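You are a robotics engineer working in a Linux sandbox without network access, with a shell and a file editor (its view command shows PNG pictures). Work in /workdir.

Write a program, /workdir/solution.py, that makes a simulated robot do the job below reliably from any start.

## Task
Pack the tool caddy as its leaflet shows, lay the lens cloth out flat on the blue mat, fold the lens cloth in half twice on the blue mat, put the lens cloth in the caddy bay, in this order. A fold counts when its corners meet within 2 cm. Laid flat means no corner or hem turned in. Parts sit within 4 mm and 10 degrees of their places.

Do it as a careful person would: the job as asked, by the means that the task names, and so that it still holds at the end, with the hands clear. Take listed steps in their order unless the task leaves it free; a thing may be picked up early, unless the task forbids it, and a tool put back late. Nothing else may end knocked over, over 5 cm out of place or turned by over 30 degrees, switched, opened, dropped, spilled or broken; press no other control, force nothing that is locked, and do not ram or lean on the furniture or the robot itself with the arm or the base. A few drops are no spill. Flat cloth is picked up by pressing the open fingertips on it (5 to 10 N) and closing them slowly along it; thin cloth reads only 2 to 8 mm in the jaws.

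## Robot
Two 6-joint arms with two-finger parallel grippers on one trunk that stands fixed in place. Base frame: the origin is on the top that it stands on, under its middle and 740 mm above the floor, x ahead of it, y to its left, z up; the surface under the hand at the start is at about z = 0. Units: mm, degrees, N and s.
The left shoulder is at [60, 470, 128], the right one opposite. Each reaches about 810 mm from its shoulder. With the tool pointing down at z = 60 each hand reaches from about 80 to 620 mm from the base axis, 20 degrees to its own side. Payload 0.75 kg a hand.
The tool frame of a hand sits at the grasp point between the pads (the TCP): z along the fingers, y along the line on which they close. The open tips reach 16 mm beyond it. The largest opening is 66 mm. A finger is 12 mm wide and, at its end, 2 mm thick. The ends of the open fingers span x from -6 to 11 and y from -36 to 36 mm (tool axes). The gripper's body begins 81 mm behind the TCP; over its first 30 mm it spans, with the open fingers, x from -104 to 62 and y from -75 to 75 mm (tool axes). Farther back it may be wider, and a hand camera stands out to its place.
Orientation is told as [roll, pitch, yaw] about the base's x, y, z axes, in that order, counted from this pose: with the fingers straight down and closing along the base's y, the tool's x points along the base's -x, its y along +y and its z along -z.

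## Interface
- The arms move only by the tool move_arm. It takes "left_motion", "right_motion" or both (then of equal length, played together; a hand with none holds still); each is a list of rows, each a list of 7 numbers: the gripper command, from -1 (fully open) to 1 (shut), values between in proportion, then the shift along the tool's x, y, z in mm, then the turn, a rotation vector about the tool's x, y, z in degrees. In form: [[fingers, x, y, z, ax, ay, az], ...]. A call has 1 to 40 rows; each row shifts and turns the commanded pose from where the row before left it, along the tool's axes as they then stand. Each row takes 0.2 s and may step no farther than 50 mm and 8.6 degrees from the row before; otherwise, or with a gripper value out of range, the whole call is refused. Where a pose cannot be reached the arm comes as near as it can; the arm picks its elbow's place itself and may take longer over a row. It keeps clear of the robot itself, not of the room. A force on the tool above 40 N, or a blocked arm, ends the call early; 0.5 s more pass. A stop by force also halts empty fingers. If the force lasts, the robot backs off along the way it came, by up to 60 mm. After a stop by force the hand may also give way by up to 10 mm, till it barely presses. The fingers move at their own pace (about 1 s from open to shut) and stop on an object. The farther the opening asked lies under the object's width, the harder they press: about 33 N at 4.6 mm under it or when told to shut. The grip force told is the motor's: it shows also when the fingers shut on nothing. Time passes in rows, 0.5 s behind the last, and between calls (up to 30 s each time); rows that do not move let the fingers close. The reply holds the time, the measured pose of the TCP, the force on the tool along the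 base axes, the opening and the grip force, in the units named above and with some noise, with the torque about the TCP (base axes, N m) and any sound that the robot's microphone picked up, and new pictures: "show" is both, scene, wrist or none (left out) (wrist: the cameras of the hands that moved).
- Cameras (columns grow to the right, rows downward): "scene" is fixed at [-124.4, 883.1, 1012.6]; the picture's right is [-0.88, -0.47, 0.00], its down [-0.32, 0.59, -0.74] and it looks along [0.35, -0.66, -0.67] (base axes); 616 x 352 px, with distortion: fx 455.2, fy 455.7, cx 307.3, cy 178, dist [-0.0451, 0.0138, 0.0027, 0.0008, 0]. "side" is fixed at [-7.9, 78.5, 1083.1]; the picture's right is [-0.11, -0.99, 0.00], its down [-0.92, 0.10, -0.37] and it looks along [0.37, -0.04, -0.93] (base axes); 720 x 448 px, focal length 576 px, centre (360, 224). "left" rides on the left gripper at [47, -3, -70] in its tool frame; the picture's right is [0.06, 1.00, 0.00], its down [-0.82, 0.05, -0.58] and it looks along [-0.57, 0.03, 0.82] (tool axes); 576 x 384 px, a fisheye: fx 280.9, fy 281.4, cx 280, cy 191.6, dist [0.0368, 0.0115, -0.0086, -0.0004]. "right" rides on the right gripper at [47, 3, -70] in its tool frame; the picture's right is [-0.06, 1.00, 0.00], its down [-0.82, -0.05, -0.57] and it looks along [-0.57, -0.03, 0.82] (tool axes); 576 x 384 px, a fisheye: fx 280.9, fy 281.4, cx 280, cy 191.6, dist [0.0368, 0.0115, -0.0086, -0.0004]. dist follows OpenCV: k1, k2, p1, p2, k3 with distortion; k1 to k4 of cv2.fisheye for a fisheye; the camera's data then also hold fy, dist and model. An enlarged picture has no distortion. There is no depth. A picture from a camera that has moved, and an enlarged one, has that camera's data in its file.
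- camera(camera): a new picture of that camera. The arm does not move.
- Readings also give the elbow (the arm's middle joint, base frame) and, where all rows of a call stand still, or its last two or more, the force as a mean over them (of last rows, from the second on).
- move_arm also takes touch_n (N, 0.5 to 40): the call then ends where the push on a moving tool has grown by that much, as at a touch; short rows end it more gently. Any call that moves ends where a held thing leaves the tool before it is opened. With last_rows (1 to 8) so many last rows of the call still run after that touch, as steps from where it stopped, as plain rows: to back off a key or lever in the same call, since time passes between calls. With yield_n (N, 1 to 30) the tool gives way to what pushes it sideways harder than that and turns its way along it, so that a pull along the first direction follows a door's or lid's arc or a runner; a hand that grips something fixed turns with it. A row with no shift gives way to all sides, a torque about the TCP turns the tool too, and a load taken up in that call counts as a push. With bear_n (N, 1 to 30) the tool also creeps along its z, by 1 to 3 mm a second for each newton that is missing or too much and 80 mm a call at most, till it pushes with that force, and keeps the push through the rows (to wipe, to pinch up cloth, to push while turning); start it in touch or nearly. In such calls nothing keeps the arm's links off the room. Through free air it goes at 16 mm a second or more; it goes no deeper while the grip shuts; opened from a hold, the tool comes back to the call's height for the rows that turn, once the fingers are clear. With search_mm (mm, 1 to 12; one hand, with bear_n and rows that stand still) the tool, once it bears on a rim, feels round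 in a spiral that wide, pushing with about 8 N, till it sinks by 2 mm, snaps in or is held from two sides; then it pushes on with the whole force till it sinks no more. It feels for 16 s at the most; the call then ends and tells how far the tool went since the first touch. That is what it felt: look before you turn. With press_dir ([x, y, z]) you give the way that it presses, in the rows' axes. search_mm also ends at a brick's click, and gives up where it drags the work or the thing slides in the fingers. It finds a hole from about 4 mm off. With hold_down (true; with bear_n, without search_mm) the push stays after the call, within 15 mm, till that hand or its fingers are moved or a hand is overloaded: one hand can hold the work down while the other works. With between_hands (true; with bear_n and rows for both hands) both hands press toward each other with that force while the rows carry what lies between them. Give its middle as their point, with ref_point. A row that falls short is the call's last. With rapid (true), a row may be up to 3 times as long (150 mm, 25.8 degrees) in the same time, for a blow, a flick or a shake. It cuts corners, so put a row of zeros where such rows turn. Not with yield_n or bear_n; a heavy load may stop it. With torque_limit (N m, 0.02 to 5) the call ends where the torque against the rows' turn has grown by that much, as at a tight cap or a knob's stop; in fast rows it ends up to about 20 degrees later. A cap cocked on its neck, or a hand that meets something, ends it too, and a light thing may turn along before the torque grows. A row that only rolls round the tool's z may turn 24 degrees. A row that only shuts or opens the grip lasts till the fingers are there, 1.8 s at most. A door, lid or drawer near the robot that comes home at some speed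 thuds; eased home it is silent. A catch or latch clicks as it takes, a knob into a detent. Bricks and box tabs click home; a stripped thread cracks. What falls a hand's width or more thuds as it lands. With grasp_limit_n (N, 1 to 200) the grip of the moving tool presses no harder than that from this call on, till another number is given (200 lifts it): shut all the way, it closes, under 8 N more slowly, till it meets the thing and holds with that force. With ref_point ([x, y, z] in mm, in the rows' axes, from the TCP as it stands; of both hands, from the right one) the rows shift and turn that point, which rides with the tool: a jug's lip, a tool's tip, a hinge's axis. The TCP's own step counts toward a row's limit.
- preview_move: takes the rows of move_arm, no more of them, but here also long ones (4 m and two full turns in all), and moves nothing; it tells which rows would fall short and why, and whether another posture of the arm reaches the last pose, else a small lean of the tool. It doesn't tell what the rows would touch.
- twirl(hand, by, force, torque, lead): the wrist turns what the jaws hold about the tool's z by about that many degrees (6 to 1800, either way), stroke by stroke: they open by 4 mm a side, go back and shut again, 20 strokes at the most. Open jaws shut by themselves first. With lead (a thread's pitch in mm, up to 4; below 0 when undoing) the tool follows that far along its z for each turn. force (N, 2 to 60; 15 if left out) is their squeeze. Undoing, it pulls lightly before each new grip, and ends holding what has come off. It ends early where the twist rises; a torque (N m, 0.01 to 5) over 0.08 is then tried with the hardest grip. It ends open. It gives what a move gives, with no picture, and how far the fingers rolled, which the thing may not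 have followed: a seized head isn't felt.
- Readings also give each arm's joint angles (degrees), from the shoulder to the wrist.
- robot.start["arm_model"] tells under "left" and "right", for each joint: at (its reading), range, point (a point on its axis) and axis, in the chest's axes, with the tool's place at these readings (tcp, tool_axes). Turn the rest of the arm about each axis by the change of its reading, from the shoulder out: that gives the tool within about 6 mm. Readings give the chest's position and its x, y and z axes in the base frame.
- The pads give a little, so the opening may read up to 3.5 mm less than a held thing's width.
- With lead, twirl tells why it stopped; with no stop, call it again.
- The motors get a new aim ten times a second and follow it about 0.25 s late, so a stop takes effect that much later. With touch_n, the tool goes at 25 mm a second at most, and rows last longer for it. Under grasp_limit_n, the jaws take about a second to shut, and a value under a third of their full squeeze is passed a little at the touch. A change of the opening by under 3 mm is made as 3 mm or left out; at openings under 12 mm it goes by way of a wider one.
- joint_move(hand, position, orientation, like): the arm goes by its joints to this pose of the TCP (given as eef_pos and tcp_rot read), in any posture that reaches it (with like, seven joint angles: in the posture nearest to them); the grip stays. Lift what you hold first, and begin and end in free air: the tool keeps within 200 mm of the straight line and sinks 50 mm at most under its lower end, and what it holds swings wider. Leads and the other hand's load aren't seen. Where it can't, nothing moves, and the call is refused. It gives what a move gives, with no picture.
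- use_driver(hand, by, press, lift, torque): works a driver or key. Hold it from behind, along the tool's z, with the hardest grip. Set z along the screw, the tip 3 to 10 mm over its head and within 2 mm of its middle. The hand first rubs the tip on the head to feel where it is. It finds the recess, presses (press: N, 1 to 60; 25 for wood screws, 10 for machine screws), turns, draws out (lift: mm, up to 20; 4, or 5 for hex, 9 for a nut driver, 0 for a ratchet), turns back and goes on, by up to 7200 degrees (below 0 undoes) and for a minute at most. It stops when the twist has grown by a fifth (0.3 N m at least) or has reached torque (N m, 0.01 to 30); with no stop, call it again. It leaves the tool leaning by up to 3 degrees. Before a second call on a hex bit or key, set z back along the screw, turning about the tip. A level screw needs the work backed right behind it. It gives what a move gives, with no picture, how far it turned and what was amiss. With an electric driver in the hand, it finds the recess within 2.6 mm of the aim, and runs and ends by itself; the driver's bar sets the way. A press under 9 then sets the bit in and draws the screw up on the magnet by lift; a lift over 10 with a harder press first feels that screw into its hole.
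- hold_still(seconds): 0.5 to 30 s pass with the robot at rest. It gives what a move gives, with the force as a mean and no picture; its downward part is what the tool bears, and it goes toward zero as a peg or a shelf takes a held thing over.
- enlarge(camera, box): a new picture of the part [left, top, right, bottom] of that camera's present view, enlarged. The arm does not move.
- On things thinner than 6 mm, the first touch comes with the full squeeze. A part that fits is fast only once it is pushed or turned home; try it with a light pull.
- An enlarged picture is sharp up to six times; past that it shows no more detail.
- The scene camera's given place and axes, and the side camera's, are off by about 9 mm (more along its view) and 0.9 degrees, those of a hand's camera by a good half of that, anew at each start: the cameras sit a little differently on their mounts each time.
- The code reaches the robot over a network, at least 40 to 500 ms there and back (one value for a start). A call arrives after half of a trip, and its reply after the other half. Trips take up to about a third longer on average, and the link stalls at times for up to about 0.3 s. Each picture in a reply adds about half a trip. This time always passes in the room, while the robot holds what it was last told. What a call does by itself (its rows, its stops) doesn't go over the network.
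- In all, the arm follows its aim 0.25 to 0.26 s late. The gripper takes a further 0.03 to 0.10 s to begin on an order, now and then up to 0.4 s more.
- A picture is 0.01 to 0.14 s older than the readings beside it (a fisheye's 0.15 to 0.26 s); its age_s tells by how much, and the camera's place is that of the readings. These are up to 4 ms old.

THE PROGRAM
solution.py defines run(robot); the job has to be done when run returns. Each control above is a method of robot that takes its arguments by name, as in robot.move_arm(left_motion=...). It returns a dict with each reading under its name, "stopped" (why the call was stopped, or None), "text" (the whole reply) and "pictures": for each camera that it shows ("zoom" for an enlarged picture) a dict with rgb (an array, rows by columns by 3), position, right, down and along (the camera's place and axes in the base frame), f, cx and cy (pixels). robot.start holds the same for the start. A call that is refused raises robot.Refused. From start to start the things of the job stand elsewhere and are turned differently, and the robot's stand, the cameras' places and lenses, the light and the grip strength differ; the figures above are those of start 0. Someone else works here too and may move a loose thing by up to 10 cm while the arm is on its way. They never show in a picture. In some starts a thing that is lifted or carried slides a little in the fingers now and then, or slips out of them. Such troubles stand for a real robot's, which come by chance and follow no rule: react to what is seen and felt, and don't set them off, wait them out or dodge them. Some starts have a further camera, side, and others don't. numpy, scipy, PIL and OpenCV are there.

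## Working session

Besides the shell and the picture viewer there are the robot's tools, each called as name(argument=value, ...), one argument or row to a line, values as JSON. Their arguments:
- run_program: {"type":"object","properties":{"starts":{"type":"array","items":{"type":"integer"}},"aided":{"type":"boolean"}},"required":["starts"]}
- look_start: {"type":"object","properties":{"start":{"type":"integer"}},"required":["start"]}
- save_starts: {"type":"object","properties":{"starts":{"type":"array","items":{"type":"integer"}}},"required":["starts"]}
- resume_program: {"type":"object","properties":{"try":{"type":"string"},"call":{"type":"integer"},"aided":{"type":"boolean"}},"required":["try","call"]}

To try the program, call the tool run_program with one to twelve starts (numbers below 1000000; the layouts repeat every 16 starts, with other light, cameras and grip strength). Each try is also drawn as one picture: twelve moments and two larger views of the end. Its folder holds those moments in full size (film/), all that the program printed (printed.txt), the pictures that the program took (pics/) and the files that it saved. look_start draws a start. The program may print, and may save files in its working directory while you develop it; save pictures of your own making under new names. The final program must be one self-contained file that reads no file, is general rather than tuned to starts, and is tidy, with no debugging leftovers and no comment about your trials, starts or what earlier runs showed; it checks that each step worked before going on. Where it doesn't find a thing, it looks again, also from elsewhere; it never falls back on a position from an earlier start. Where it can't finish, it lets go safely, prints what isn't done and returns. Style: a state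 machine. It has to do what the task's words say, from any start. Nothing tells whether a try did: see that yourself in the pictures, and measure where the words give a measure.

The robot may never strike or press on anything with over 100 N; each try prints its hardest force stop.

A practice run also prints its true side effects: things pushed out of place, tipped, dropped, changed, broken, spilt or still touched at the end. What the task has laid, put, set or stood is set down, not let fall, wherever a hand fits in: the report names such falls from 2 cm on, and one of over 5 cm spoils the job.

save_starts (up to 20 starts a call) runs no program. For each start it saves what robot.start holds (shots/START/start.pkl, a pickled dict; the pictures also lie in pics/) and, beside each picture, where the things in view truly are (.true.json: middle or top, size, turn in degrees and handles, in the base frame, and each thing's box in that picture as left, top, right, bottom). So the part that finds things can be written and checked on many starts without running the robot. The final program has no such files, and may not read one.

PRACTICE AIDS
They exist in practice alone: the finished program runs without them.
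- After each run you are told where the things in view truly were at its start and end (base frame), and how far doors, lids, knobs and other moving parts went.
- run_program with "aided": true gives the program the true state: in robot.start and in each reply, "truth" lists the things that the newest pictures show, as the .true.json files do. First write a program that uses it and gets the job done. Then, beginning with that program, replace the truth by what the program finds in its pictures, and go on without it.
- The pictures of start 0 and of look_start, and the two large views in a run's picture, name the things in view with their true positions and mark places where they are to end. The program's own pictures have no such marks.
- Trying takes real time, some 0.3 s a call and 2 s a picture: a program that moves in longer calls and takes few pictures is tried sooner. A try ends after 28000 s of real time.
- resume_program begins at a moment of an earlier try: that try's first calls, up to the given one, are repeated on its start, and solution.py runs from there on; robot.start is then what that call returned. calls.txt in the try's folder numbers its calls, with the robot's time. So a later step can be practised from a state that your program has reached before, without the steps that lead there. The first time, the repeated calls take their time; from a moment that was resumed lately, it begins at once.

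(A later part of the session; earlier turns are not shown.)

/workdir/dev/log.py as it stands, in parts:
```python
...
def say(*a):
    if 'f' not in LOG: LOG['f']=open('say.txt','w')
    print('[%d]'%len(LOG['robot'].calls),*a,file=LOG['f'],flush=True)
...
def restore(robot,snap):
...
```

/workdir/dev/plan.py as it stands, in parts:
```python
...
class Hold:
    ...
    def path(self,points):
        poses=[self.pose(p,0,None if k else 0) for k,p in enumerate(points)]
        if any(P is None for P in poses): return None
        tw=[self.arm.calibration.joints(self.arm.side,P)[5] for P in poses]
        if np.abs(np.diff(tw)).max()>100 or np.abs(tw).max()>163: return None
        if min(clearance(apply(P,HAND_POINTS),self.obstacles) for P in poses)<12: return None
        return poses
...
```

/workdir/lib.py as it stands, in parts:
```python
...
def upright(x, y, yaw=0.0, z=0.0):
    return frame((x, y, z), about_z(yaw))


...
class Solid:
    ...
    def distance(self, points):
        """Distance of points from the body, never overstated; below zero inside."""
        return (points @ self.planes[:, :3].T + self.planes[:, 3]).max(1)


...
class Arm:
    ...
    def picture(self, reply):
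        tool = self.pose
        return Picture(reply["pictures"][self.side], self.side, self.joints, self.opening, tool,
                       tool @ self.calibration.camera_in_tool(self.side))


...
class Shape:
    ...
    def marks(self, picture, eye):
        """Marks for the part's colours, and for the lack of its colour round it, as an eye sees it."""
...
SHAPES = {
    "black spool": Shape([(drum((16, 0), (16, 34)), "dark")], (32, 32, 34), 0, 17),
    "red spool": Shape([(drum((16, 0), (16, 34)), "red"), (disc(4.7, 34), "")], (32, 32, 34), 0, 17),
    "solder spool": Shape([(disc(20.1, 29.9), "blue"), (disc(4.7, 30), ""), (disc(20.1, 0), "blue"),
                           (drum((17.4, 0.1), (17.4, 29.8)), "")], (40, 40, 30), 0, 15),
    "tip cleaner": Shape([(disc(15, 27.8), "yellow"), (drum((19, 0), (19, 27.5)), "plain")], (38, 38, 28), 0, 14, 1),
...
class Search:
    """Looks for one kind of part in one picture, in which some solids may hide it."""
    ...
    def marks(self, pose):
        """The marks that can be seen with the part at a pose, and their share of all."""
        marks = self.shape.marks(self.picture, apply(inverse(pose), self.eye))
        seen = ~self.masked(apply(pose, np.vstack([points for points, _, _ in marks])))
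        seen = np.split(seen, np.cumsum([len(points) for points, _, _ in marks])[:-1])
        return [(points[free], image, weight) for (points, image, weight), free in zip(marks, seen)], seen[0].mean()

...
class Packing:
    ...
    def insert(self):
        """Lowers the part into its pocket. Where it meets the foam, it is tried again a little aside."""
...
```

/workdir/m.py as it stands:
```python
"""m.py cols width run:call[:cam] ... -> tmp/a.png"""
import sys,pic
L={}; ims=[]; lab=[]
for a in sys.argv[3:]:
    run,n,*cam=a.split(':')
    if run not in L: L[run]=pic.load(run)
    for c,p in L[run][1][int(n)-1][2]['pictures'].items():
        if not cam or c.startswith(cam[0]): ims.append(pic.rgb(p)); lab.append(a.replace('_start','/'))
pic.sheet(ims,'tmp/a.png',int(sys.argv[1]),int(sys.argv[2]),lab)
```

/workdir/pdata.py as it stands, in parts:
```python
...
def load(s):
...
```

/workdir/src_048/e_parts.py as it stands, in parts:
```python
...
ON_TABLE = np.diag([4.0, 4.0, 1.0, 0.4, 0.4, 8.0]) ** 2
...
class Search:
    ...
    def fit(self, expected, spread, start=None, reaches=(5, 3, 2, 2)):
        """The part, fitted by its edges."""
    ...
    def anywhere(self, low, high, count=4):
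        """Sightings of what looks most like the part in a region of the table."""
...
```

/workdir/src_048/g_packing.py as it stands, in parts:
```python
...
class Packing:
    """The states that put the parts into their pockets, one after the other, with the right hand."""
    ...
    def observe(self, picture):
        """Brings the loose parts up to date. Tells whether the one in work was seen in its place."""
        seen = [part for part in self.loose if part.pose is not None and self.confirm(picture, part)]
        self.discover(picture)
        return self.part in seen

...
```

```bash
cd /workdir && cat > tmp/b94.py <<'EOF'
import sys,pickle,numpy as np,pic
sys.path.insert(0,'.')
import lib
from lib import *
import __main__
for k in dir(lib): setattr(__main__,k,getattr(lib,k))
st,calls,notes=pic.load('048_start94')
snaps=[n for n in notes if n[1]=='snap' and n[0]<=93]
class U(pickle.Unpickler):
    def find_class(s,m,n):
        return getattr(lib,n) if hasattr(lib,n) and not m.startswith(('numpy','builtins','collections')) else super().find_class(m,n)
import io
snap=U(io.BytesIO(snaps[-1][2])).load()
class R: pass
r=R(); rep=calls[92][2]; pic.rgb(rep['pictures']['right']); r.start=rep
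w=lib.restore(r,snap) if hasattr(lib,'restore') else None
p=w.right.picture(rep)
print(p.camera[:3,3])
pose=upright(636.8,-437.4,-83,0.6)
for s in w.furniture:
    print(Search(p,SHAPES['battery'],[s]).marks(pose)[1], s.distance(p.camera[None,:3,3]))
print([(t['name'],t.get('middle')) for t in rep['truth']])
EOF
PYTHONPATH=.:$PYTHONPATH python3 tmp/b94.py
```

```text
Traceback (most recent call last):
  File "/workdir/tmp/b94.py", line 17, in <module>
    p=w.right.picture(rep)
      ^^^^^^^
AttributeError: 'NoneType' object has no attribute 'right'
```

```bash
cd /workdir && sed -i 's/^import lib$/import solution as lib/; s/^from lib import \*/from solution import */' tmp/b94.py && PYTHONPATH=.:$PYTHONPATH python3 tmp/b94.py
```

```text
[ 631.14705439 -377.04748161  167.1944235 ]
1.0 [47.02871951]
1.0 [142.08152286]
1.0 [898.99346517]
1.0 [932.34016517]
1.0 [467.18381439]
1.0 [500.53051439]
[('solder pump', None), ('tip pack', None), ('pocket multimeter', None), ('meter battery', None), ('meter battery', None), ('flux bottle', None), ('solder spool', None), ('tip cleaner', None), ('wire spool', None), ('wire spool', None), ('lens cloth', None), ('blue mat', None), ('caddy bay', None), ('brown mailer right inner wall', None), ('brown mailer right wall top', None), ('brown mailer right outer wall', None)]
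```

```bash
cd /workdir && cat >> tmp/b94.py <<'EOF'
lib.say=lambda *a:None
pk=Packing(w,None)
for n in range(24,94):
    rep=calls[n-1][2]
    if 'right' not in rep['pictures'] or n>30 and n not in (31,32,42,43,79,93): continue
    pic.rgb(rep['pictures']['right']); p=w.right.picture(rep)
    pk.observe(p)
    print(n,p.camera[:3,3].round(),[(q.pose[:2,3].round().tolist(),round(q.score,2)) if q.pose is not None else None for q in pk.parts[5:7]])
EOF
PYTHONPATH=.:$PYTHONPATH python3 tmp/b94.py | tail -14; head -12 runs/048_start94/say.txt | cut -c1-150
```

```text
1.0 [932.34016517]
1.0 [467.18381439]
1.0 [500.53051439]
[('solder pump', None), ('tip pack', None), ('pocket multimeter', None), ('meter battery', None), ('meter battery', None), ('flux bottle', None), ('solder spool', None), ('tip cleaner', None), ('wire spool', None), ('wire spool', None), ('lens cloth', None), ('blue mat', None), ('caddy bay', None), ('brown mailer right inner wall', None), ('brown mailer right wall top', None), ('brown mailer right outer wall', None)]
27 [ 631. -377.  167.] [None, None]
28 [ 631. -377.  167.] [None, None]
29 [ 631. -377.  167.] [None, None]
30 [ 631. -377.  167.] [None, None]
31 [ 631. -377.  167.] [None, None]
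32 [ 631. -377.  167.] [None, None]
42 [ 631. -377.  167.] [None, None]
43 [ 631. -377.  167.] [None, None]
79 [ 631. -377.  167.] [None, None]
93 [ 631. -377.  167.] [([633.0, -436.0], np.float64(0.95)), None]
[0] variant 14 5.0
[27]     seen False 0.00 0.00 0.00 0.88 0.00 0.00 0.00 0.91 0.00 0.00
[28]     seen False 0.00 0.91 0.86 0.88 0.82 0.88 0.00 0.91 0.91 0.77
[29]     seen False 0.00 0.91 0.86 0.90 0.82 0.88 0.65 0.91 0.91 0.77
[30]     seen False 0.81 0.91 0.90 0.90 0.82 0.88 0.93 0.91 0.91 0.77
[30] survey None  t=113 cpu=3.8
[30] choose black spool at [ 644.5 -572.6   -0.1] yaw -15 lean 6 open 48 t=113 cpu=0.4
[31]     seen True 0.88 0.91 0.90 0.90 0.82 0.90 0.93 0.91 0.91 0.77
[31] approach black spool at [ 641.5 -572.9    0.4] yaw -15 lean 6 open 48 t=117 cpu=0.5
[32]     settle True [ 0.5 -0.4 -1.1] [-0.1 -0.1 -0. ]
[33] take black spool  t=122 cpu=0.0
[33] feel black spool  t=122 cpu=0.0
```

```bash
cd /workdir && sed -i 's/^    pic.rgb(rep\[.pictures.\]\[.right.\]); p=w.right.picture(rep)$/    pic.rgb(rep["pictures"]["right"]); r.start=rep; w=lib.restore(r,snap); pk.place=w; p=w.right.picture(rep)/' tmp/b94.py && PYTHONPATH=.:$PYTHONPATH python3 tmp/b94.py | tail -10; python3 m.py 2 900 048_start94:27 048_start94:28 048_start94:29 048_start94:30
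```

```text
27 [ 113. -336.  315.] [None, None]
28 [ 197. -395.  308.] [([634.0, -437.0], np.float64(0.88)), None]
29 [ 217. -503.  307.] [([636.0, -437.0], np.float64(0.89)), None]
30 [ 352. -504.  281.] [([637.0, -435.0], np.float64(0.92)), None]
31 [ 585. -552.  147.] [([634.0, -435.0], np.float64(0.98)), None]
32 [ 595. -554.   99.] [([634.0, -435.0], np.float64(0.98)), None]
42 [ 297. -257.  202.] [([634.0, -435.0], np.float64(0.98)), None]
43 [ 503. -339.  151.] [([635.0, -438.0], np.float64(0.98)), None]
79 [ 365. -312.  190.] [([635.0, -438.0], np.float64(0.98)), None]
93 [ 631. -377.  167.] [([633.0, -436.0], np.float64(0.98)), None]
```

View /workdir/tmp/a.png

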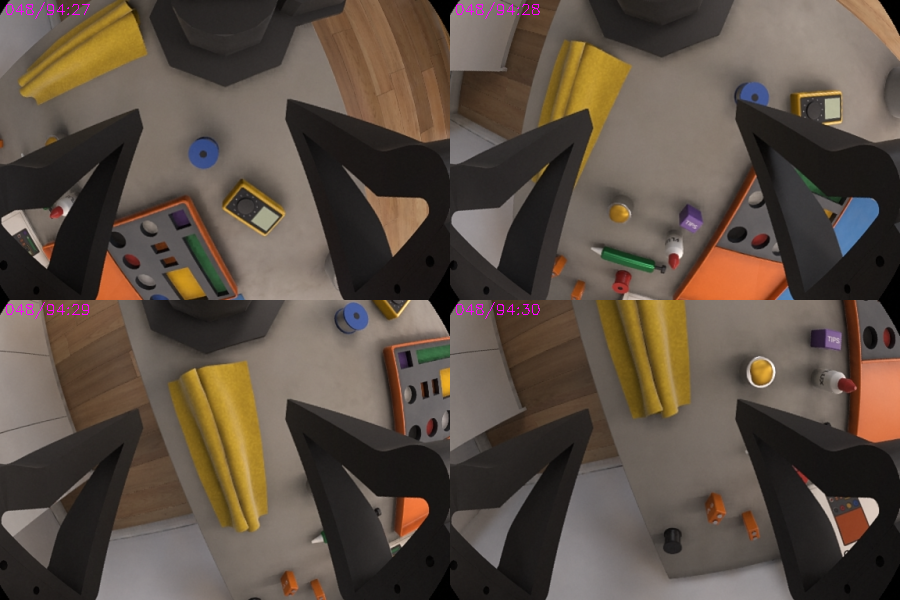

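```bash
cd /workdir && cat >> tmp/b94.py <<'EOF'
for n in (28,29,30,31):
    rep=calls[n-1][2]; r.start=rep; w=lib.restore(r,snap); pk.place=w; p=w.right.picture(rep)
    print(n,[(f.pose[:2,3].round().tolist(),round(float(f.score),2),round(float(f.in_view),2)) for f in Search(p,SHAPES['battery'],pk.fixed).anywhere((-40,w.right_edge),(770,w.right_edge+570))])
    S=Search(p,SHAPES['battery'],pk.fixed); f=S.fit(upright(579,-488,-126,0),ON_TABLE); print('   true',f.pose[:3,3].round(),f.score,f.in_view)
EOF
PYTHONPATH=.:$PYTHONPATH python3 tmp/b94.py | tail -8; grep -n "def find_flat" -A32 src/b_vision.py;  grep -n "def best_pose" -A16 src/b_vision.py; sed -n 12,45p runs/048_start94/say.txt | grep seen
```

```text
28 [([614.0, -435.0], 0.53, 0.95), ([634.0, -437.0], 0.88, 0.77), ([-68.0, -198.0], 0.49, 0.13), ([-66.0, -203.0], 0.18, 0.06)]
   true [ 579. -492.    0.] 0.9273244112730026 0.03283582089552239
29 [([617.0, -440.0], 0.66, 0.96), ([570.0, -489.0], 0.53, 1.0), ([636.0, -437.0], 0.88, 0.8), ([229.0, -244.0], 0.4, 0.97)]
   true [ 581. -493.    0.] 0.8887004597981771 1.0
30 [([414.0, -239.0], 0.25, 0.71), ([362.0, -260.0], 0.27, 1.0), ([637.0, -435.0], 0.92, 1.0), ([342.0, -259.0], 0.23, 1.0)]
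   true [ 581. -491.   -0.] 0.9315694276562131 1.0
31 [([634.0, -435.0], 0.98, 0.84), ([600.0, -648.0], 0.23, 1.0), ([634.0, -435.0], 0.96, 0.84), ([552.0, -633.0], 0.2, 0.44)]
   true [ 579. -488.    0.] 0.0 0.0
181:def best_pose(picture, poses, marks):
182-    """The pose under which marked points best cover their maps, and its mean score.
183-
184-    marks is a list of (points in the thing's axes, map of the picture, weight).
185-    """
186-    local = inverse(picture.camera) @ np.asarray(poses)
187-    total = np.zeros(len(local))
188-    for points, image, weight in marks:
189-        if len(points):
190-            seen = points @ np.swapaxes(local[:, :3, :3], 1, 2) + local[:, None, :3, 3]
191-            total += weight * sample(image, picture.pixels(seen)).mean(1)
192-    best = int(total.argmax())
193-    return poses[best], total[best] / sum(max(weight, 0) for _, _, weight in marks)
194-
195-
196-def steps(sixes):
197-    """Poses of many shifts and rotation vectors."""
[43]     seen True 0.96 0.90 0.90 0.82 0.90 0.93 0.91 0.91 0.77
[54]     seen True 0.90 0.90 0.82 0.93 0.93 0.91 0.91 0.77
```

```bash
cd /workdir && grep -n "def find_flat" -A34 src/*.py | cut -d- -f3- ; sed -n 1,60p src/e_parts.py | grep -n "yaws" 
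```

```text
900), high=(950, 900), cell=6.0, count=1, allowed=None):
    """Likeliest upright poses of a marked thing in a region, the best first."""
    size = int(max(np.linalg.norm(points[:, :2], axis=1).max() for points, _, _ in marks) / cell) + 1
    views = []
    for points, image, _ in marks:
        view, seen = top_view(picture, image, np.subtract(low, size * cell), np.add(high, size * cell), cell,
                              points[:, 2].mean())
        views.append(np.where(seen, view, 0.4).astype(np.float32))
    scores = []
    for yaw in yaws:
        total = 0
        for (points, _, weight), view in zip(marks, views):
            kernel = np.zeros((2 * size + 1, 2 * size + 1), np.float32)
            cells = np.round((points @ about_z(yaw).T)[:, :2] / cell).astype(int) + size
            np.add.at(kernel, tuple(cells.T), weight / len(points))
            total = total + cv2.matchTemplate(view, kernel, cv2.TM_CCORR)
        scores.append(total)
    places = low + cell * grid(*map(np.arange, total.shape))
    best, turns = np.max(scores, 0).ravel(), np.argmax(scores, 0).ravel()
    if allowed:
        best[~allowed(level(places, marks[0][0][:, 2].mean()))] = -np.inf
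    poses = []
    for _ in range(count):
        index = best.argmax()
        poses.append(upright(*places[index], yaws[turns[index]]))
        best[np.linalg.norm(places - places[index], axis=1) < 0.8 * size * cell] = -np.inf
    return poses


class Locator:
    """Finds the caddy, the mat and the fingers in pictures, and calibrates the arms by them."""

    def __init__(self, calibration):
        self.calibration = calibration

42:        self.yaws = np.arange(0, self.period or 1, 10.0)
```

```bash
cd /workdir && for s in 95 97; do echo == $s; grep -v why runs/048_start$s/say.txt | awk '/>> check_first_fold/{p=1} p' | grep -v "plan\|>>\|press" | cut -c1-200 | sed 's/ open 0\.[0-9]*//; s/  */ /g' | head -24; done
```

```text
== 95
[334] overview area 0.546 in view 1.00 | true 471,117,9 233,110,3 237,121,18 474,114,12 top 19
[334] miss 0,7,0 at 252,90,-3 lower 355,113 89.6
[334] << check_first_fold shape 350,60 1.0 [248.2 130. ] t=1058 cpu=0.7
[338] lead l 471,88,49 o34.0 F1,0,0 r 467,14,47 o36.9 F8,6,0 | 471,117,9 233,110,3 237,121,18 474,114,12 top 19
[338] fitted [-4. 5.] G25 aside 26
[338] fitted [ 0.5 -0.5] G28 aside -14
[343] lead l 437,89,20 o2.4 F4,-3,1 r 446,15,19 o2.0 F3,5,0 | 449,116,35 233,109,3 241,120,18 443,110,41 top 41
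[343] pinch l at 450,92,2 G25 o2.4 r at 448,12,2 G28 o2.0
[344] lead l 432,87,40 o2.4 F5,-5,1 r 425,13,41 o2.0 F5,5,1 | 443,114,55 233,109,3 241,120,18 438,107,61 top 61
[344] lifts clear True
[346] lead l 256,97,18 o2.4 F-1,-2,-1 r 250,23,20 o2.0 F2,4,0 | 268,125,32 232,109,3 239,126,10 262,119,39 top 39
[347] lead l 242,100,48 o28.1 F1,-1,-1 r 236,20,47 o28.1 F0,2,-1 | 225,131,18 232,109,3 239,127,8 212,124,8 top 22
[351] lead l 272,102,50 o12.1 F-1,1,-1 | 225,131,18 232,109,3 239,127,8 212,124,8 top 22
[356] lead l 245,101,52 o66.0 F2,-3,0 | 219,131,14 232,109,3 239,128,6 211,124,3 top 22
[356] stroke layers 4 end 222,101,2 | 219,131,14 232,109,3 239,128,6 211,124,3
[357] << fold_twice t=1136 cpu=1.5
[359] overview area 0.296 in view 1.00 | true 219,131,14 232,109,3 239,128,6 211,124,3 top 22
[359] miss -37,0,0 at 255,18,0 lower 230,59 -179.6
[359] << check_second_fold shape 268,62 -4.4 [129.9 132.1] t=1143 cpu=0.2
[362] lead r 329,58,51 o25.2 F-4,-6,-2 | 219,131,14 232,109,3 239,128,6 211,124,3 top 22
[362] fitted [-1. 0.1] G16 aside 0
[367] lead r 308,59,18 o4.1 F-3,-5,-1 | 212,132,10 232,109,3 233,127,6 204,123,2 top 27
[367] pinch r at 317,59,2 G16 o4.1
[368] lead r 483,-189,17 o3.9 F-1,-1,-1 | 553,-78,10 525,-95,8 543,-100,9 539,-66,16 top 29
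== 97
[281] overview area 0.523 in view 1.00 | true 441,89,5 205,58,3 196,58,14 431,85,8 top 21
[281] miss 1,-6,0 at 421,66,-3 lower 316,75 98.7
[281] << check_first_fold shape 322,15 5.7 [246.5 121.2] t=898 cpu=0.3
[284] lead l 433,60,53 o34.1 F-3,3,-2 r 443,-17,51 o36.7 F3,2,1 | 441,89,5 205,58,3 196,58,14 431,85,8 top 21
[284] fitted [-2.5 0.3] G25 aside 26
[284] fitted [-0.8 -2.1] G28 aside -14
[289] lead l 402,55,19 o2.4 F0,-3,-1 r 420,-20,20 o2.6 F-2,1,0 | 399,87,20 205,58,3 203,50,14 403,73,38 top 38
[289] pinch l at 414,58,2 G25 o2.4 r at 422,-22,2 G28 o2.6
[290] lead l 396,55,41 o2.4 F0,-3,-2 r 399,-22,39 o2.6 F6,7,0 | 392,87,42 205,58,3 202,50,14 396,73,61 top 61
[290] lifts clear True
[292] lead l 221,40,18 o2.4 F0,-1,0 r 225,-38,20 o2.6 F1,3,-1 | 218,72,20 205,58,3 198,57,5 222,58,38 top 38
[293] lead l 206,40,48 o28.3 F0,2,-1 r 208,-41,50 o27.6 F2,3,1 | 212,73,15 205,58,3 198,57,4 175,61,1 top 34
[297] lead l 237,43,53 o12.2 F0,-1,0 | 212,73,15 205,58,3 198,57,4 175,61,1 top 34
[302] lead l 209,41,51 o65.8 F1,-4,-1 | 193,75,14 205,58,2 198,57,3 173,61,1 top 34
[302] stroke layers 4 end 187,37,2 | 193,75,14 205,58,2 198,57,3 173,61,1
[303] << fold_twice t=971 cpu=1.7
[304] overview area 0.284 in view 1.00 | true 193,75,14 205,58,2 198,57,3 173,61,1 top 34
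[304] miss -21,-10,0 at 226,-36,0 lower 198,3 -174.3
[304] << check_second_fold shape 243,5 1.7 [128. 133.9] t=975 cpu=0.2
[307] lead r 305,5,49 o24.5 F-1,-2,-1 | 193,75,14 205,58,2 198,57,3 173,61,1 top 34
[307] fitted [-1.5 -0. ] G16 aside 0
[312] lead r 281,6,17 o2.2 F2,4,0 | 186,76,12 204,58,1 192,57,1 166,61,1 top 35
[312] pinch r at 290,6,2 G16 o2.2
[313] lead r 483,-234,19 o2.2 F0,0,0 | 554,-129,20 542,-154,8 536,-141,8 541,-111,10 top 37
```

```bash
cd /workdir && cat zc.py | head -20; for s in 92 95 96 97 98 99 101 102 116; do echo -n "$s: "; grep -v why runs/048_start$s/say.txt | awk '/lifts clear True/{p=1} p' | grep "lead\|stroke" | head -2 | cut -c1-140 | sed 's/ open 0\.[0-9]*//; s/  */ /g; s/ F[-0-9,]*//g' | tr '\n' ' '; echo; done
```

```text
"""zc.py cols size run:call[:cam]:corner ... -> undistorted crops round a true corner, tmp/a.png"""
import sys,numpy as np,cv2,pic
cols,size=int(sys.argv[1]),int(sys.argv[2]); T=[]; L={}
for a in sys.argv[3:]:
    run,n,cam,k=a.split(':')
    if run not in L: L[run]=pic.load(run)
    r=L[run][1][int(n)-1][2]
    for c,p in r['pictures'].items():
        if cam and not c.startswith(cam): continue
        im=np.ascontiguousarray(np.asarray(pic.rgb(p))[...,::-1])
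        t=[t for t in r['truth'] if t['name']=='lens cloth'][0]
        P=np.array(t['own_corners'][int(k)],float)-p['position']; v=np.array([P@p['right'],P@p['down'],P@p['along']])
        th=np.arctan2(np.hypot(*v[:2]),v[2]); d=v[:2]/np.hypot(*v[:2])*th*(1+.037*th*th)*p['f']+(p['cx'],p['cy'])
        s=90*p['f']/np.linalg.norm(v)
        M=np.array([[size/s,0,size/2-d[0]*size/s],[0,size/s,size/2-d[1]*size/s]])
        t=cv2.warpAffine(im,M,(size,size),flags=cv2.INTER_CUBIC); t=np.clip(t*1.25,0,255).astype(np.uint8)
        cv2.putText(t,a.replace('_start','/'),(2,12),0,.45,(255,0,255)); T.append(t)
T+=[T[0]*0]*(-len(T)%cols); cv2.imwrite('tmp/a.png',np.vstack([np.hstack(T[i:i+cols]) for i in range(0,len(T),cols)]))
92: [279] lead l 256,81,16 o3.2 r 250,2,18 o1.9 | 231,108,8 264,100,17 264,101,24 229,106,13 top 32 [280] lead l 241,83,49 o27.8 r 233,4,47 o28.1 | 231,108,7 239,96,21 229,107,20 228,108,8 top 29 
95: [346] lead l 256,97,18 o2.4 r 250,23,20 o2.0 | 268,125,32 232,109,3 239,126,10 262,119,39 top 39 [347] lead l 242,100,48 o28.1 r 236,20,47 o28.1 | 225,131,18 232,109,3 239,127,8 212,124,8 top 22 
96: [399] lead l 263,131,17 o2.2 r 258,66,16 o1.8 | 218,157,3 236,151,3 266,153,14 266,163,24 top 29 [400] lead l 247,131,49 o28.5 r 241,66,48 o27.7 | 218,156,3 236,151,3 258,153,20 241,165,9 top 32 
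97: [292] lead l 221,40,18 o2.4 r 225,-38,20 o2.6 | 218,72,20 205,58,3 198,57,5 222,58,38 top 38 [293] lead l 206,40,48 o28.3 r 208,-41,50 o27.6 | 212,73,15 205,58,3 198,57,4 175,61,1 top 34 
98: [336] lead l 260,42,16 o3.1 r 252,-38,18 o1.9 | 233,62,3 266,65,15 267,63,23 241,62,11 top 30 [337] lead l 246,44,48 o27.6 r 236,-38,49 o28.5 | 233,62,3 254,64,22 237,65,22 240,63,9 top 25 
99: [292] lead l 265,99,16 o1.7 r 254,21,19 o1.7 | 239,116,5 268,124,23 278,122,23 240,119,5 top 30 [293] lead l 251,102,46 o27.9 r 239,19,48 o28.2 | 239,116,3 247,120,11 239,126,15 240,119,3 top 33 
101: [349] lead l 254,151,16 o2.7 r 246,76,20 o9.0 | 226,167,3 261,174,14 254,177,34 217,172,9 top 36 [350] lead l 237,152,48 o28.1 r 230,76,50 o28.5 | 227,167,3 244,177,23 226,184,7 217,172,10 top 27 
102: [307] lead l 255,44,18 o2.0 r 249,-29,17 o2.3 | 229,65,7 258,65,32 258,68,42 227,65,9 top 42 [308] lead l 239,45,50 o28.1 r 233,-31,50 o28.1 | 228,65,4 232,65,11 217,69,2 227,65,5 top 25 
116: [307] lead l 260,92,18 o4.0 r 253,18,18 o1.5 | 234,116,5 267,109,10 265,108,27 235,107,11 top 36 [308] lead l 245,93,49 o27.5 r 238,16,49 o28.4 | 235,116,5 250,109,29 225,101,16 234,108,8 top 34 
```

```bash
cd /workdir && cat > tmp/stub.py <<'EOF'
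import sys,re,numpy as np,cv2,pic
T=[]
for s in sys.argv[2:]:
    run='048_start'+s; txt=[l for l in open(f'runs/{run}/say.txt') if 'why' not in l]
    i=max(k for k,l in enumerate(txt) if 'lifts clear True' in l)
    n=int(re.match(r'\[(\d+)\]',txt[i]).group(1))+int(sys.argv[1])
    r=pic.load(run)[1][n-1][2]; im=pic.rgb(r['pictures']['left'])[60:330,130:430].copy()
    im=np.clip(im*1.3,0,255).astype(np.uint8); cv2.putText(im,f'{s}:{n}',(2,12),0,.45,(255,0,255)); T.append(im)
T+=[T[0]*0]*(-len(T)%4); cv2.imwrite('tmp/a.png',np.vstack([np.hstack(T[i:i+4]) for i in range(0,len(T),4)])[...,::-1])
EOF
PYTHONPATH=.:$PYTHONPATH python3 tmp/stub.py 2 92 95 96 97 98 99 102 116
```

```text
(no output)
```

View /workdir/tmp/a.png

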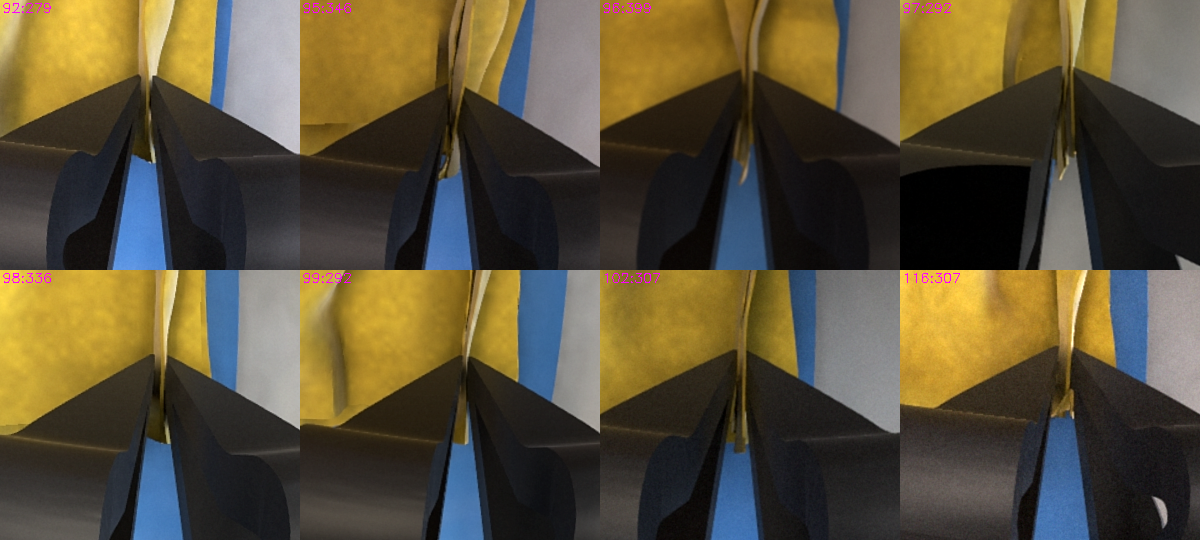

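```bash
cd /workdir; ls dev
```

```text
cal1.py
cl1.py
cl10.py
cl2.py
cl3.py
cl4.py
cl5.py
cl6.py
cl7.py
cl8.py
cl9.py
cloth.py
e4b.py
e5.py
e6.py
e7.py
e8.py
exp.py
from.py
full.py
layouts.py
log.py
p1.py
packlog.py
plan.py
probe.py
var.py
why.py
x1.py
x10.py
x11.py
x2.py
x3.py
x4.py
x5.py
x6.py
x7.py
x8.py
x9.py
```

```bash
cd /workdir && for s in 93 103; do echo == $s; grep -v why runs/048_start$s/say.txt | awk '/>> fold_twice/{p=1} p' | grep -v "plan\|>>\|fitted" | cut -c1-170 | sed 's/ open 0\.[0-9]*//; s/  */ /g' | head -7; done; cat dev/e8.py dev/from.py; cat go.sh
```

```text
== 93
[274] lead l 469,81,53 o33.8 F3,-2,0 r 470,2,51 o36.7 F3,4,1 | 240,122,5 479,103,4 478,107,13 239,117,6 top 15
[277] press l F-7,5,6 off [ 4.1 -2.2 1.9] tilt [0.4 0.4] r F-2,-5,18 off [ 1.5 -0.4 0.9] tilt [ 0.3 -0.5]
[279] lead l 441,81,22 o7.9 F-2,0,0 r 454,1,19 o2.2 F-1,0,-1 | 239,118,5 454,96,20 441,96,37 243,109,5 top 37
[279] pinch l at 452,81,2 G25 o7.9 r at 453,1,2 G28 o2.2
[280] lead l 429,83,40 o7.9 F6,-4,-1 r 430,4,41 o2.2 F2,1,0 | 239,118,5 467,80,3 428,98,55 243,109,5 top 55
[280] lifts clear False
[282] << fold_twice t=832 cpu=1.3
== 103
[309] lead l 463,84,52 o33.8 F-6,6,-2 r 469,5,46 o36.9 F0,-1,-1 | 238,121,9 474,105,3 472,109,13 233,119,13 top 15
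[312] press l F-8,6,9 off [0.2 0.3 1.1] tilt [0.2 0.4] r F2,0,16 off [ 0.3 -1.4 0.9] tilt [-0.3 0.7]
[314] lead l 435,83,19 o8.4 F-1,-1,-1 r 447,7,23 o1.9 F-6,-5,-1 | 237,117,11 445,98,18 436,95,41 238,113,13 top 41
[314] pinch l at 448,83,2 G25 o8.4 r at 449,5,2 G28 o1.9
[315] lead l 425,86,38 o8.4 F4,-5,-1 r 428,8,41 o1.9 F0,2,-2 | 237,117,11 467,86,3 425,99,60 238,113,13 top 60
[315] lifts clear False
[317] << fold_twice t=929 cpu=1.4
def zoom(w,arm,tag,box=(190,70,370,230)):
    r=w.robot.enlarge(camera=arm.side,box=list(box))
    say('   ',tag,'tip',arm.tip.round(1),'o%.1f'%arm.opening,'F',ints(arm.force),'|',cloth_line(w))
def pinch2(h,pinches):
    tracks={arm:p.closing for arm,p in pinches.items()}; shifts=h.press(first(tracks),9.0)
    n=max(map(len,tracks.values())); T={arm:(t[:1]*n+t)[-n:] for arm,t in tracks.items()}
    arm=next(iter(pinches)); k=len(np.arange(0,pinches[arm].draw+8,4.0)); zoom(h.place,arm,'pressed')
    for a,b in ((0,k),(k,n-3),(n-3,n)):
        h.lead({x:t[a:b] for x,t in T.items()},shifts=shifts); zoom(h.place,arm,'step')
    h.lead({arm:[p.lifted] for arm,p in pinches.items()},8,look=True); zoom(h.place,arm,'lifted')
Hands.pinch=pinch2
def nudge2(h,start,shift,f=Hands.nudge):
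    f(h,start,shift); say('    nudge',ints(start),ints(shift),'tip',*[ints(a.tip) for a in h.holds],'|',cloth_line(h.place))
Hands.nudge=nudge2
FROM='fold_twice'
#!/bin/bash
# go.sh V script snapshot
echo "V=$1" > tmp/v.py; python3 build.py dev/log.py dev/cloth.py dev/plan.py dev/exp.py tmp/v.py "${@:2}"
```

```bash
cd /workdir && for s in 92 95 96 97 102; do grep -v why runs/048_start$s/say.txt | awk '/>> fold_once/{p=1} p' | grep "plan\|pinch" | head -2 | cut -c1-120 | tr '\n' ' '; grep -v why runs/048_start$s/say.txt | awk '/>> fold_twice/{p=1} p' | grep "plan" | head -1; done; grep -n "def fingers_at" -A14 src/*.py | cut -d- -f3-; grep -n "^HAND\|^FINGER\|^TIP" -A2 src/*.py | cut -d: -f3- | cut -c1-200; cat dryc.py | head -50
```

```text
[238]   plan 1 [('r', 1, 0), ('l', -1, 16)] [246]     pinch r at 245,22,2 G28 o2.2 l at 458,33,2 G28 o1.9 [268]   plan 0 [('l', -1, -16), ('r', 1, -20)]
[303]   plan 1 [('r', 1, 0), ('l', -1, 16)] [311]     pinch r at 244,31,2 G28 o2.0 l at 460,34,2 G28 o2.4 [334]   plan 0 [('l', -1, -16), ('r', 1, -24)]
[356]   plan 1 [('r', -1, 8), ('l', -1, 0)] [364]     pinch r at 278,105,2 G28 o2.2 l at 482,149,2 G28 o2.1 [387]   plan 0 [('l', -1, -20), ('r', -1, 40)]
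[251]   plan 0 [('l', 1, 0), ('r', 1, -8)] [260]     pinch l at 220,15,2 G28 o1.9 r at 438,18,2 G28 o1.7 [281]   plan 0 [('l', -1, -20), ('r', 1, -20)]
[267]   plan 0 [('l', 1, 0), ('r', 1, -4)] [275]     pinch l at 233,9,2 G28 o2.0 r at 450,-13,2 G28 o1.6 [296]   plan 0 [('l', -1, -28), ('r', 1, -12)]
src/c_robot.py:54:def fingers_at(point, yaw, lean=0.0, roll=0.0, opening=0.0):
    """Tool pose with the fingertips' middle over a point and their lowest corner at its height.

    The fingers lean toward where the camera looks, and roll to the left of that.
    """
    ahead = about_z(yaw)[:, 0]
    rotation = turn(ahead * roll) @ hand_pose((0, 0, 0), yaw, ahead[:2] * lean)[:3, :3]
    lift = 5 * abs(rotation[2, 0]) + opening / 2 * abs(rotation[2, 1])
    return frame(point + lift * UP - rotation @ TIP, rotation)


def gaze(target, distance, yaw, ahead=0.0, aside=0.0, slant=42.0):
    """Tool pose from which the hand's camera sees a target, slant degrees off the fingers' line.

    The fingers lean by ahead toward where the camera looks, and by aside to the left of that.
TIP = np.array([3.9, 0.0, 15.0])
TIP_NEAR, TIP_FAR = np.array([8.86, 1.62, 15.0]), np.array([-1.03, -0.1, 15.0])
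src/c_robot.py-14-RISE_NEAR, RISE_FAR = np.array([0.2, 0.446, -1.0]), np.array([-0.363, 0.103, -1.0])
FINGER = [
src/c_robot.py-16-    Solid([(near[0] if a else far[0], near[1] if b else far[1], near[2])
src/c_robot.py-17-           for near, far in ((TIP_NEAR + d * RISE_NEAR, TIP_FAR + d * RISE_FAR) for d in (0, 80))
--
HAND_BOXES = (((-25, 25), (-75, 75), (-108, -81)), ((-104, -20), (-27, 27), (-135, -81)),
src/c_robot.py-24-              ((30, 62), (-17, 17), (-100, -64)), ((-32, 32), (-36, 36), (-215, -100)))
HAND = [block(*box, spacing=500) for box in HAND_BOXES]
HAND_POINTS = np.vstack([grid(*(np.linspace(a, b, int((b - a) / 15) + 2) for a, b in box)) for box in HAND_BOXES])
src/c_robot.py-27-
src/c_robot.py-28-
"""dry run of the cloth states with a scripted outline"""
from fake import *
import fake,os,time
def room(w):
    w.backdrop=[s.placed(w.caddy) for s in (S.LEAFLET,S.WALL)]; w.right_edge=w.caddy[1,3]-470; return w
S.begin=lambda robot:room(fake.begin(robot)); S.Logged.save=lambda s:0; S.FROM=os.environ.get('FROM','find'); S.Locator.mat=lambda *a:None
class Flat:
    def __init__(self,poly):
        self.camera=frame((300,0,1e5)); im=np.zeros((2000,2000),np.float32); cv2.fillPoly(im,[np.round(np.array(poly)[:,:2]+1000).astype(np.int32)],1); self.colours={'yellow':im}
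    def shows(self,p): return np.ones(len(p),bool)
    def project(self,p): return p[:,:2]+1000
def box(x0,x1,y0,y1): return [(x0,y0),(x1,y0),(x1,y1),(x0,y1)]
def trace(c,pictures,middle,reach,height,cell=1.25):
    import inspect
    names=[f.function for f in inspect.stack()]; m=c.place.mat[1,3]; x=370+c.NEAR_HEM
    C=[t for t in c.place.robot.start['truth'] if t['name']=='lens cloth'][0]['own_corners']
    if 'find' in names or 'fetch' in names and 'take' not in names and c.right.tip[1]<-300 and not getattr(c,'slid',0): poly=C
    elif 'fetch' in names or ('lift' in names or 'look_again' in names) and c.tries['lift']<4: c.slid=1; x0={90:105,140:145,190:160}[round(m)]; poly=apply(upright(x0,-152,-48),level([(0,0),(240,0),(240,-150),(0,-200)],0))
    elif 'inspect' in names or 'turn_over' in names or 'fold_once' in names and 'take' in names or 'smooth' in names: poly=box(x,x+240,m+c.RIGHT_HEM,m+c.RIGHT_HEM+240)
    elif 'fold_once' in names: poly=box(x,x+240,m-200,m+c.FOLDED_HEM)
    elif 'check_first_fold' in names or 'fold_twice' in names: poly=box(x,x+242,m+c.FOLDED_HEM-119,m+c.FOLDED_HEM)
    elif 'check_bay' in names or 'square_up' in names: poly=box(420,540,m-340,m-220)
    else: poly=box(x,x+120,m+c.FOLDED_HEM-119,m+c.FOLDED_HEM)
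    if 'fetch' in names: c.slid=1
    return S.Outline([Flat(poly)],middle,reach,height,(),cell)
S.Cloth.trace=trace; S.cloth_at=lambda p,s:np.zeros(len(s),bool)
fetch=S.Cloth.fetch
def fetch2(c): c.slid=1; return fetch(c)
fetch2.__name__='fetch'; S.Cloth.fetch=fetch2
for s in map(int,sys.argv[1:]):
    print('=====',s); S.LOG['f']=open(f'tmp/dry{s}.txt','w'); S.run(Fake(s))
```

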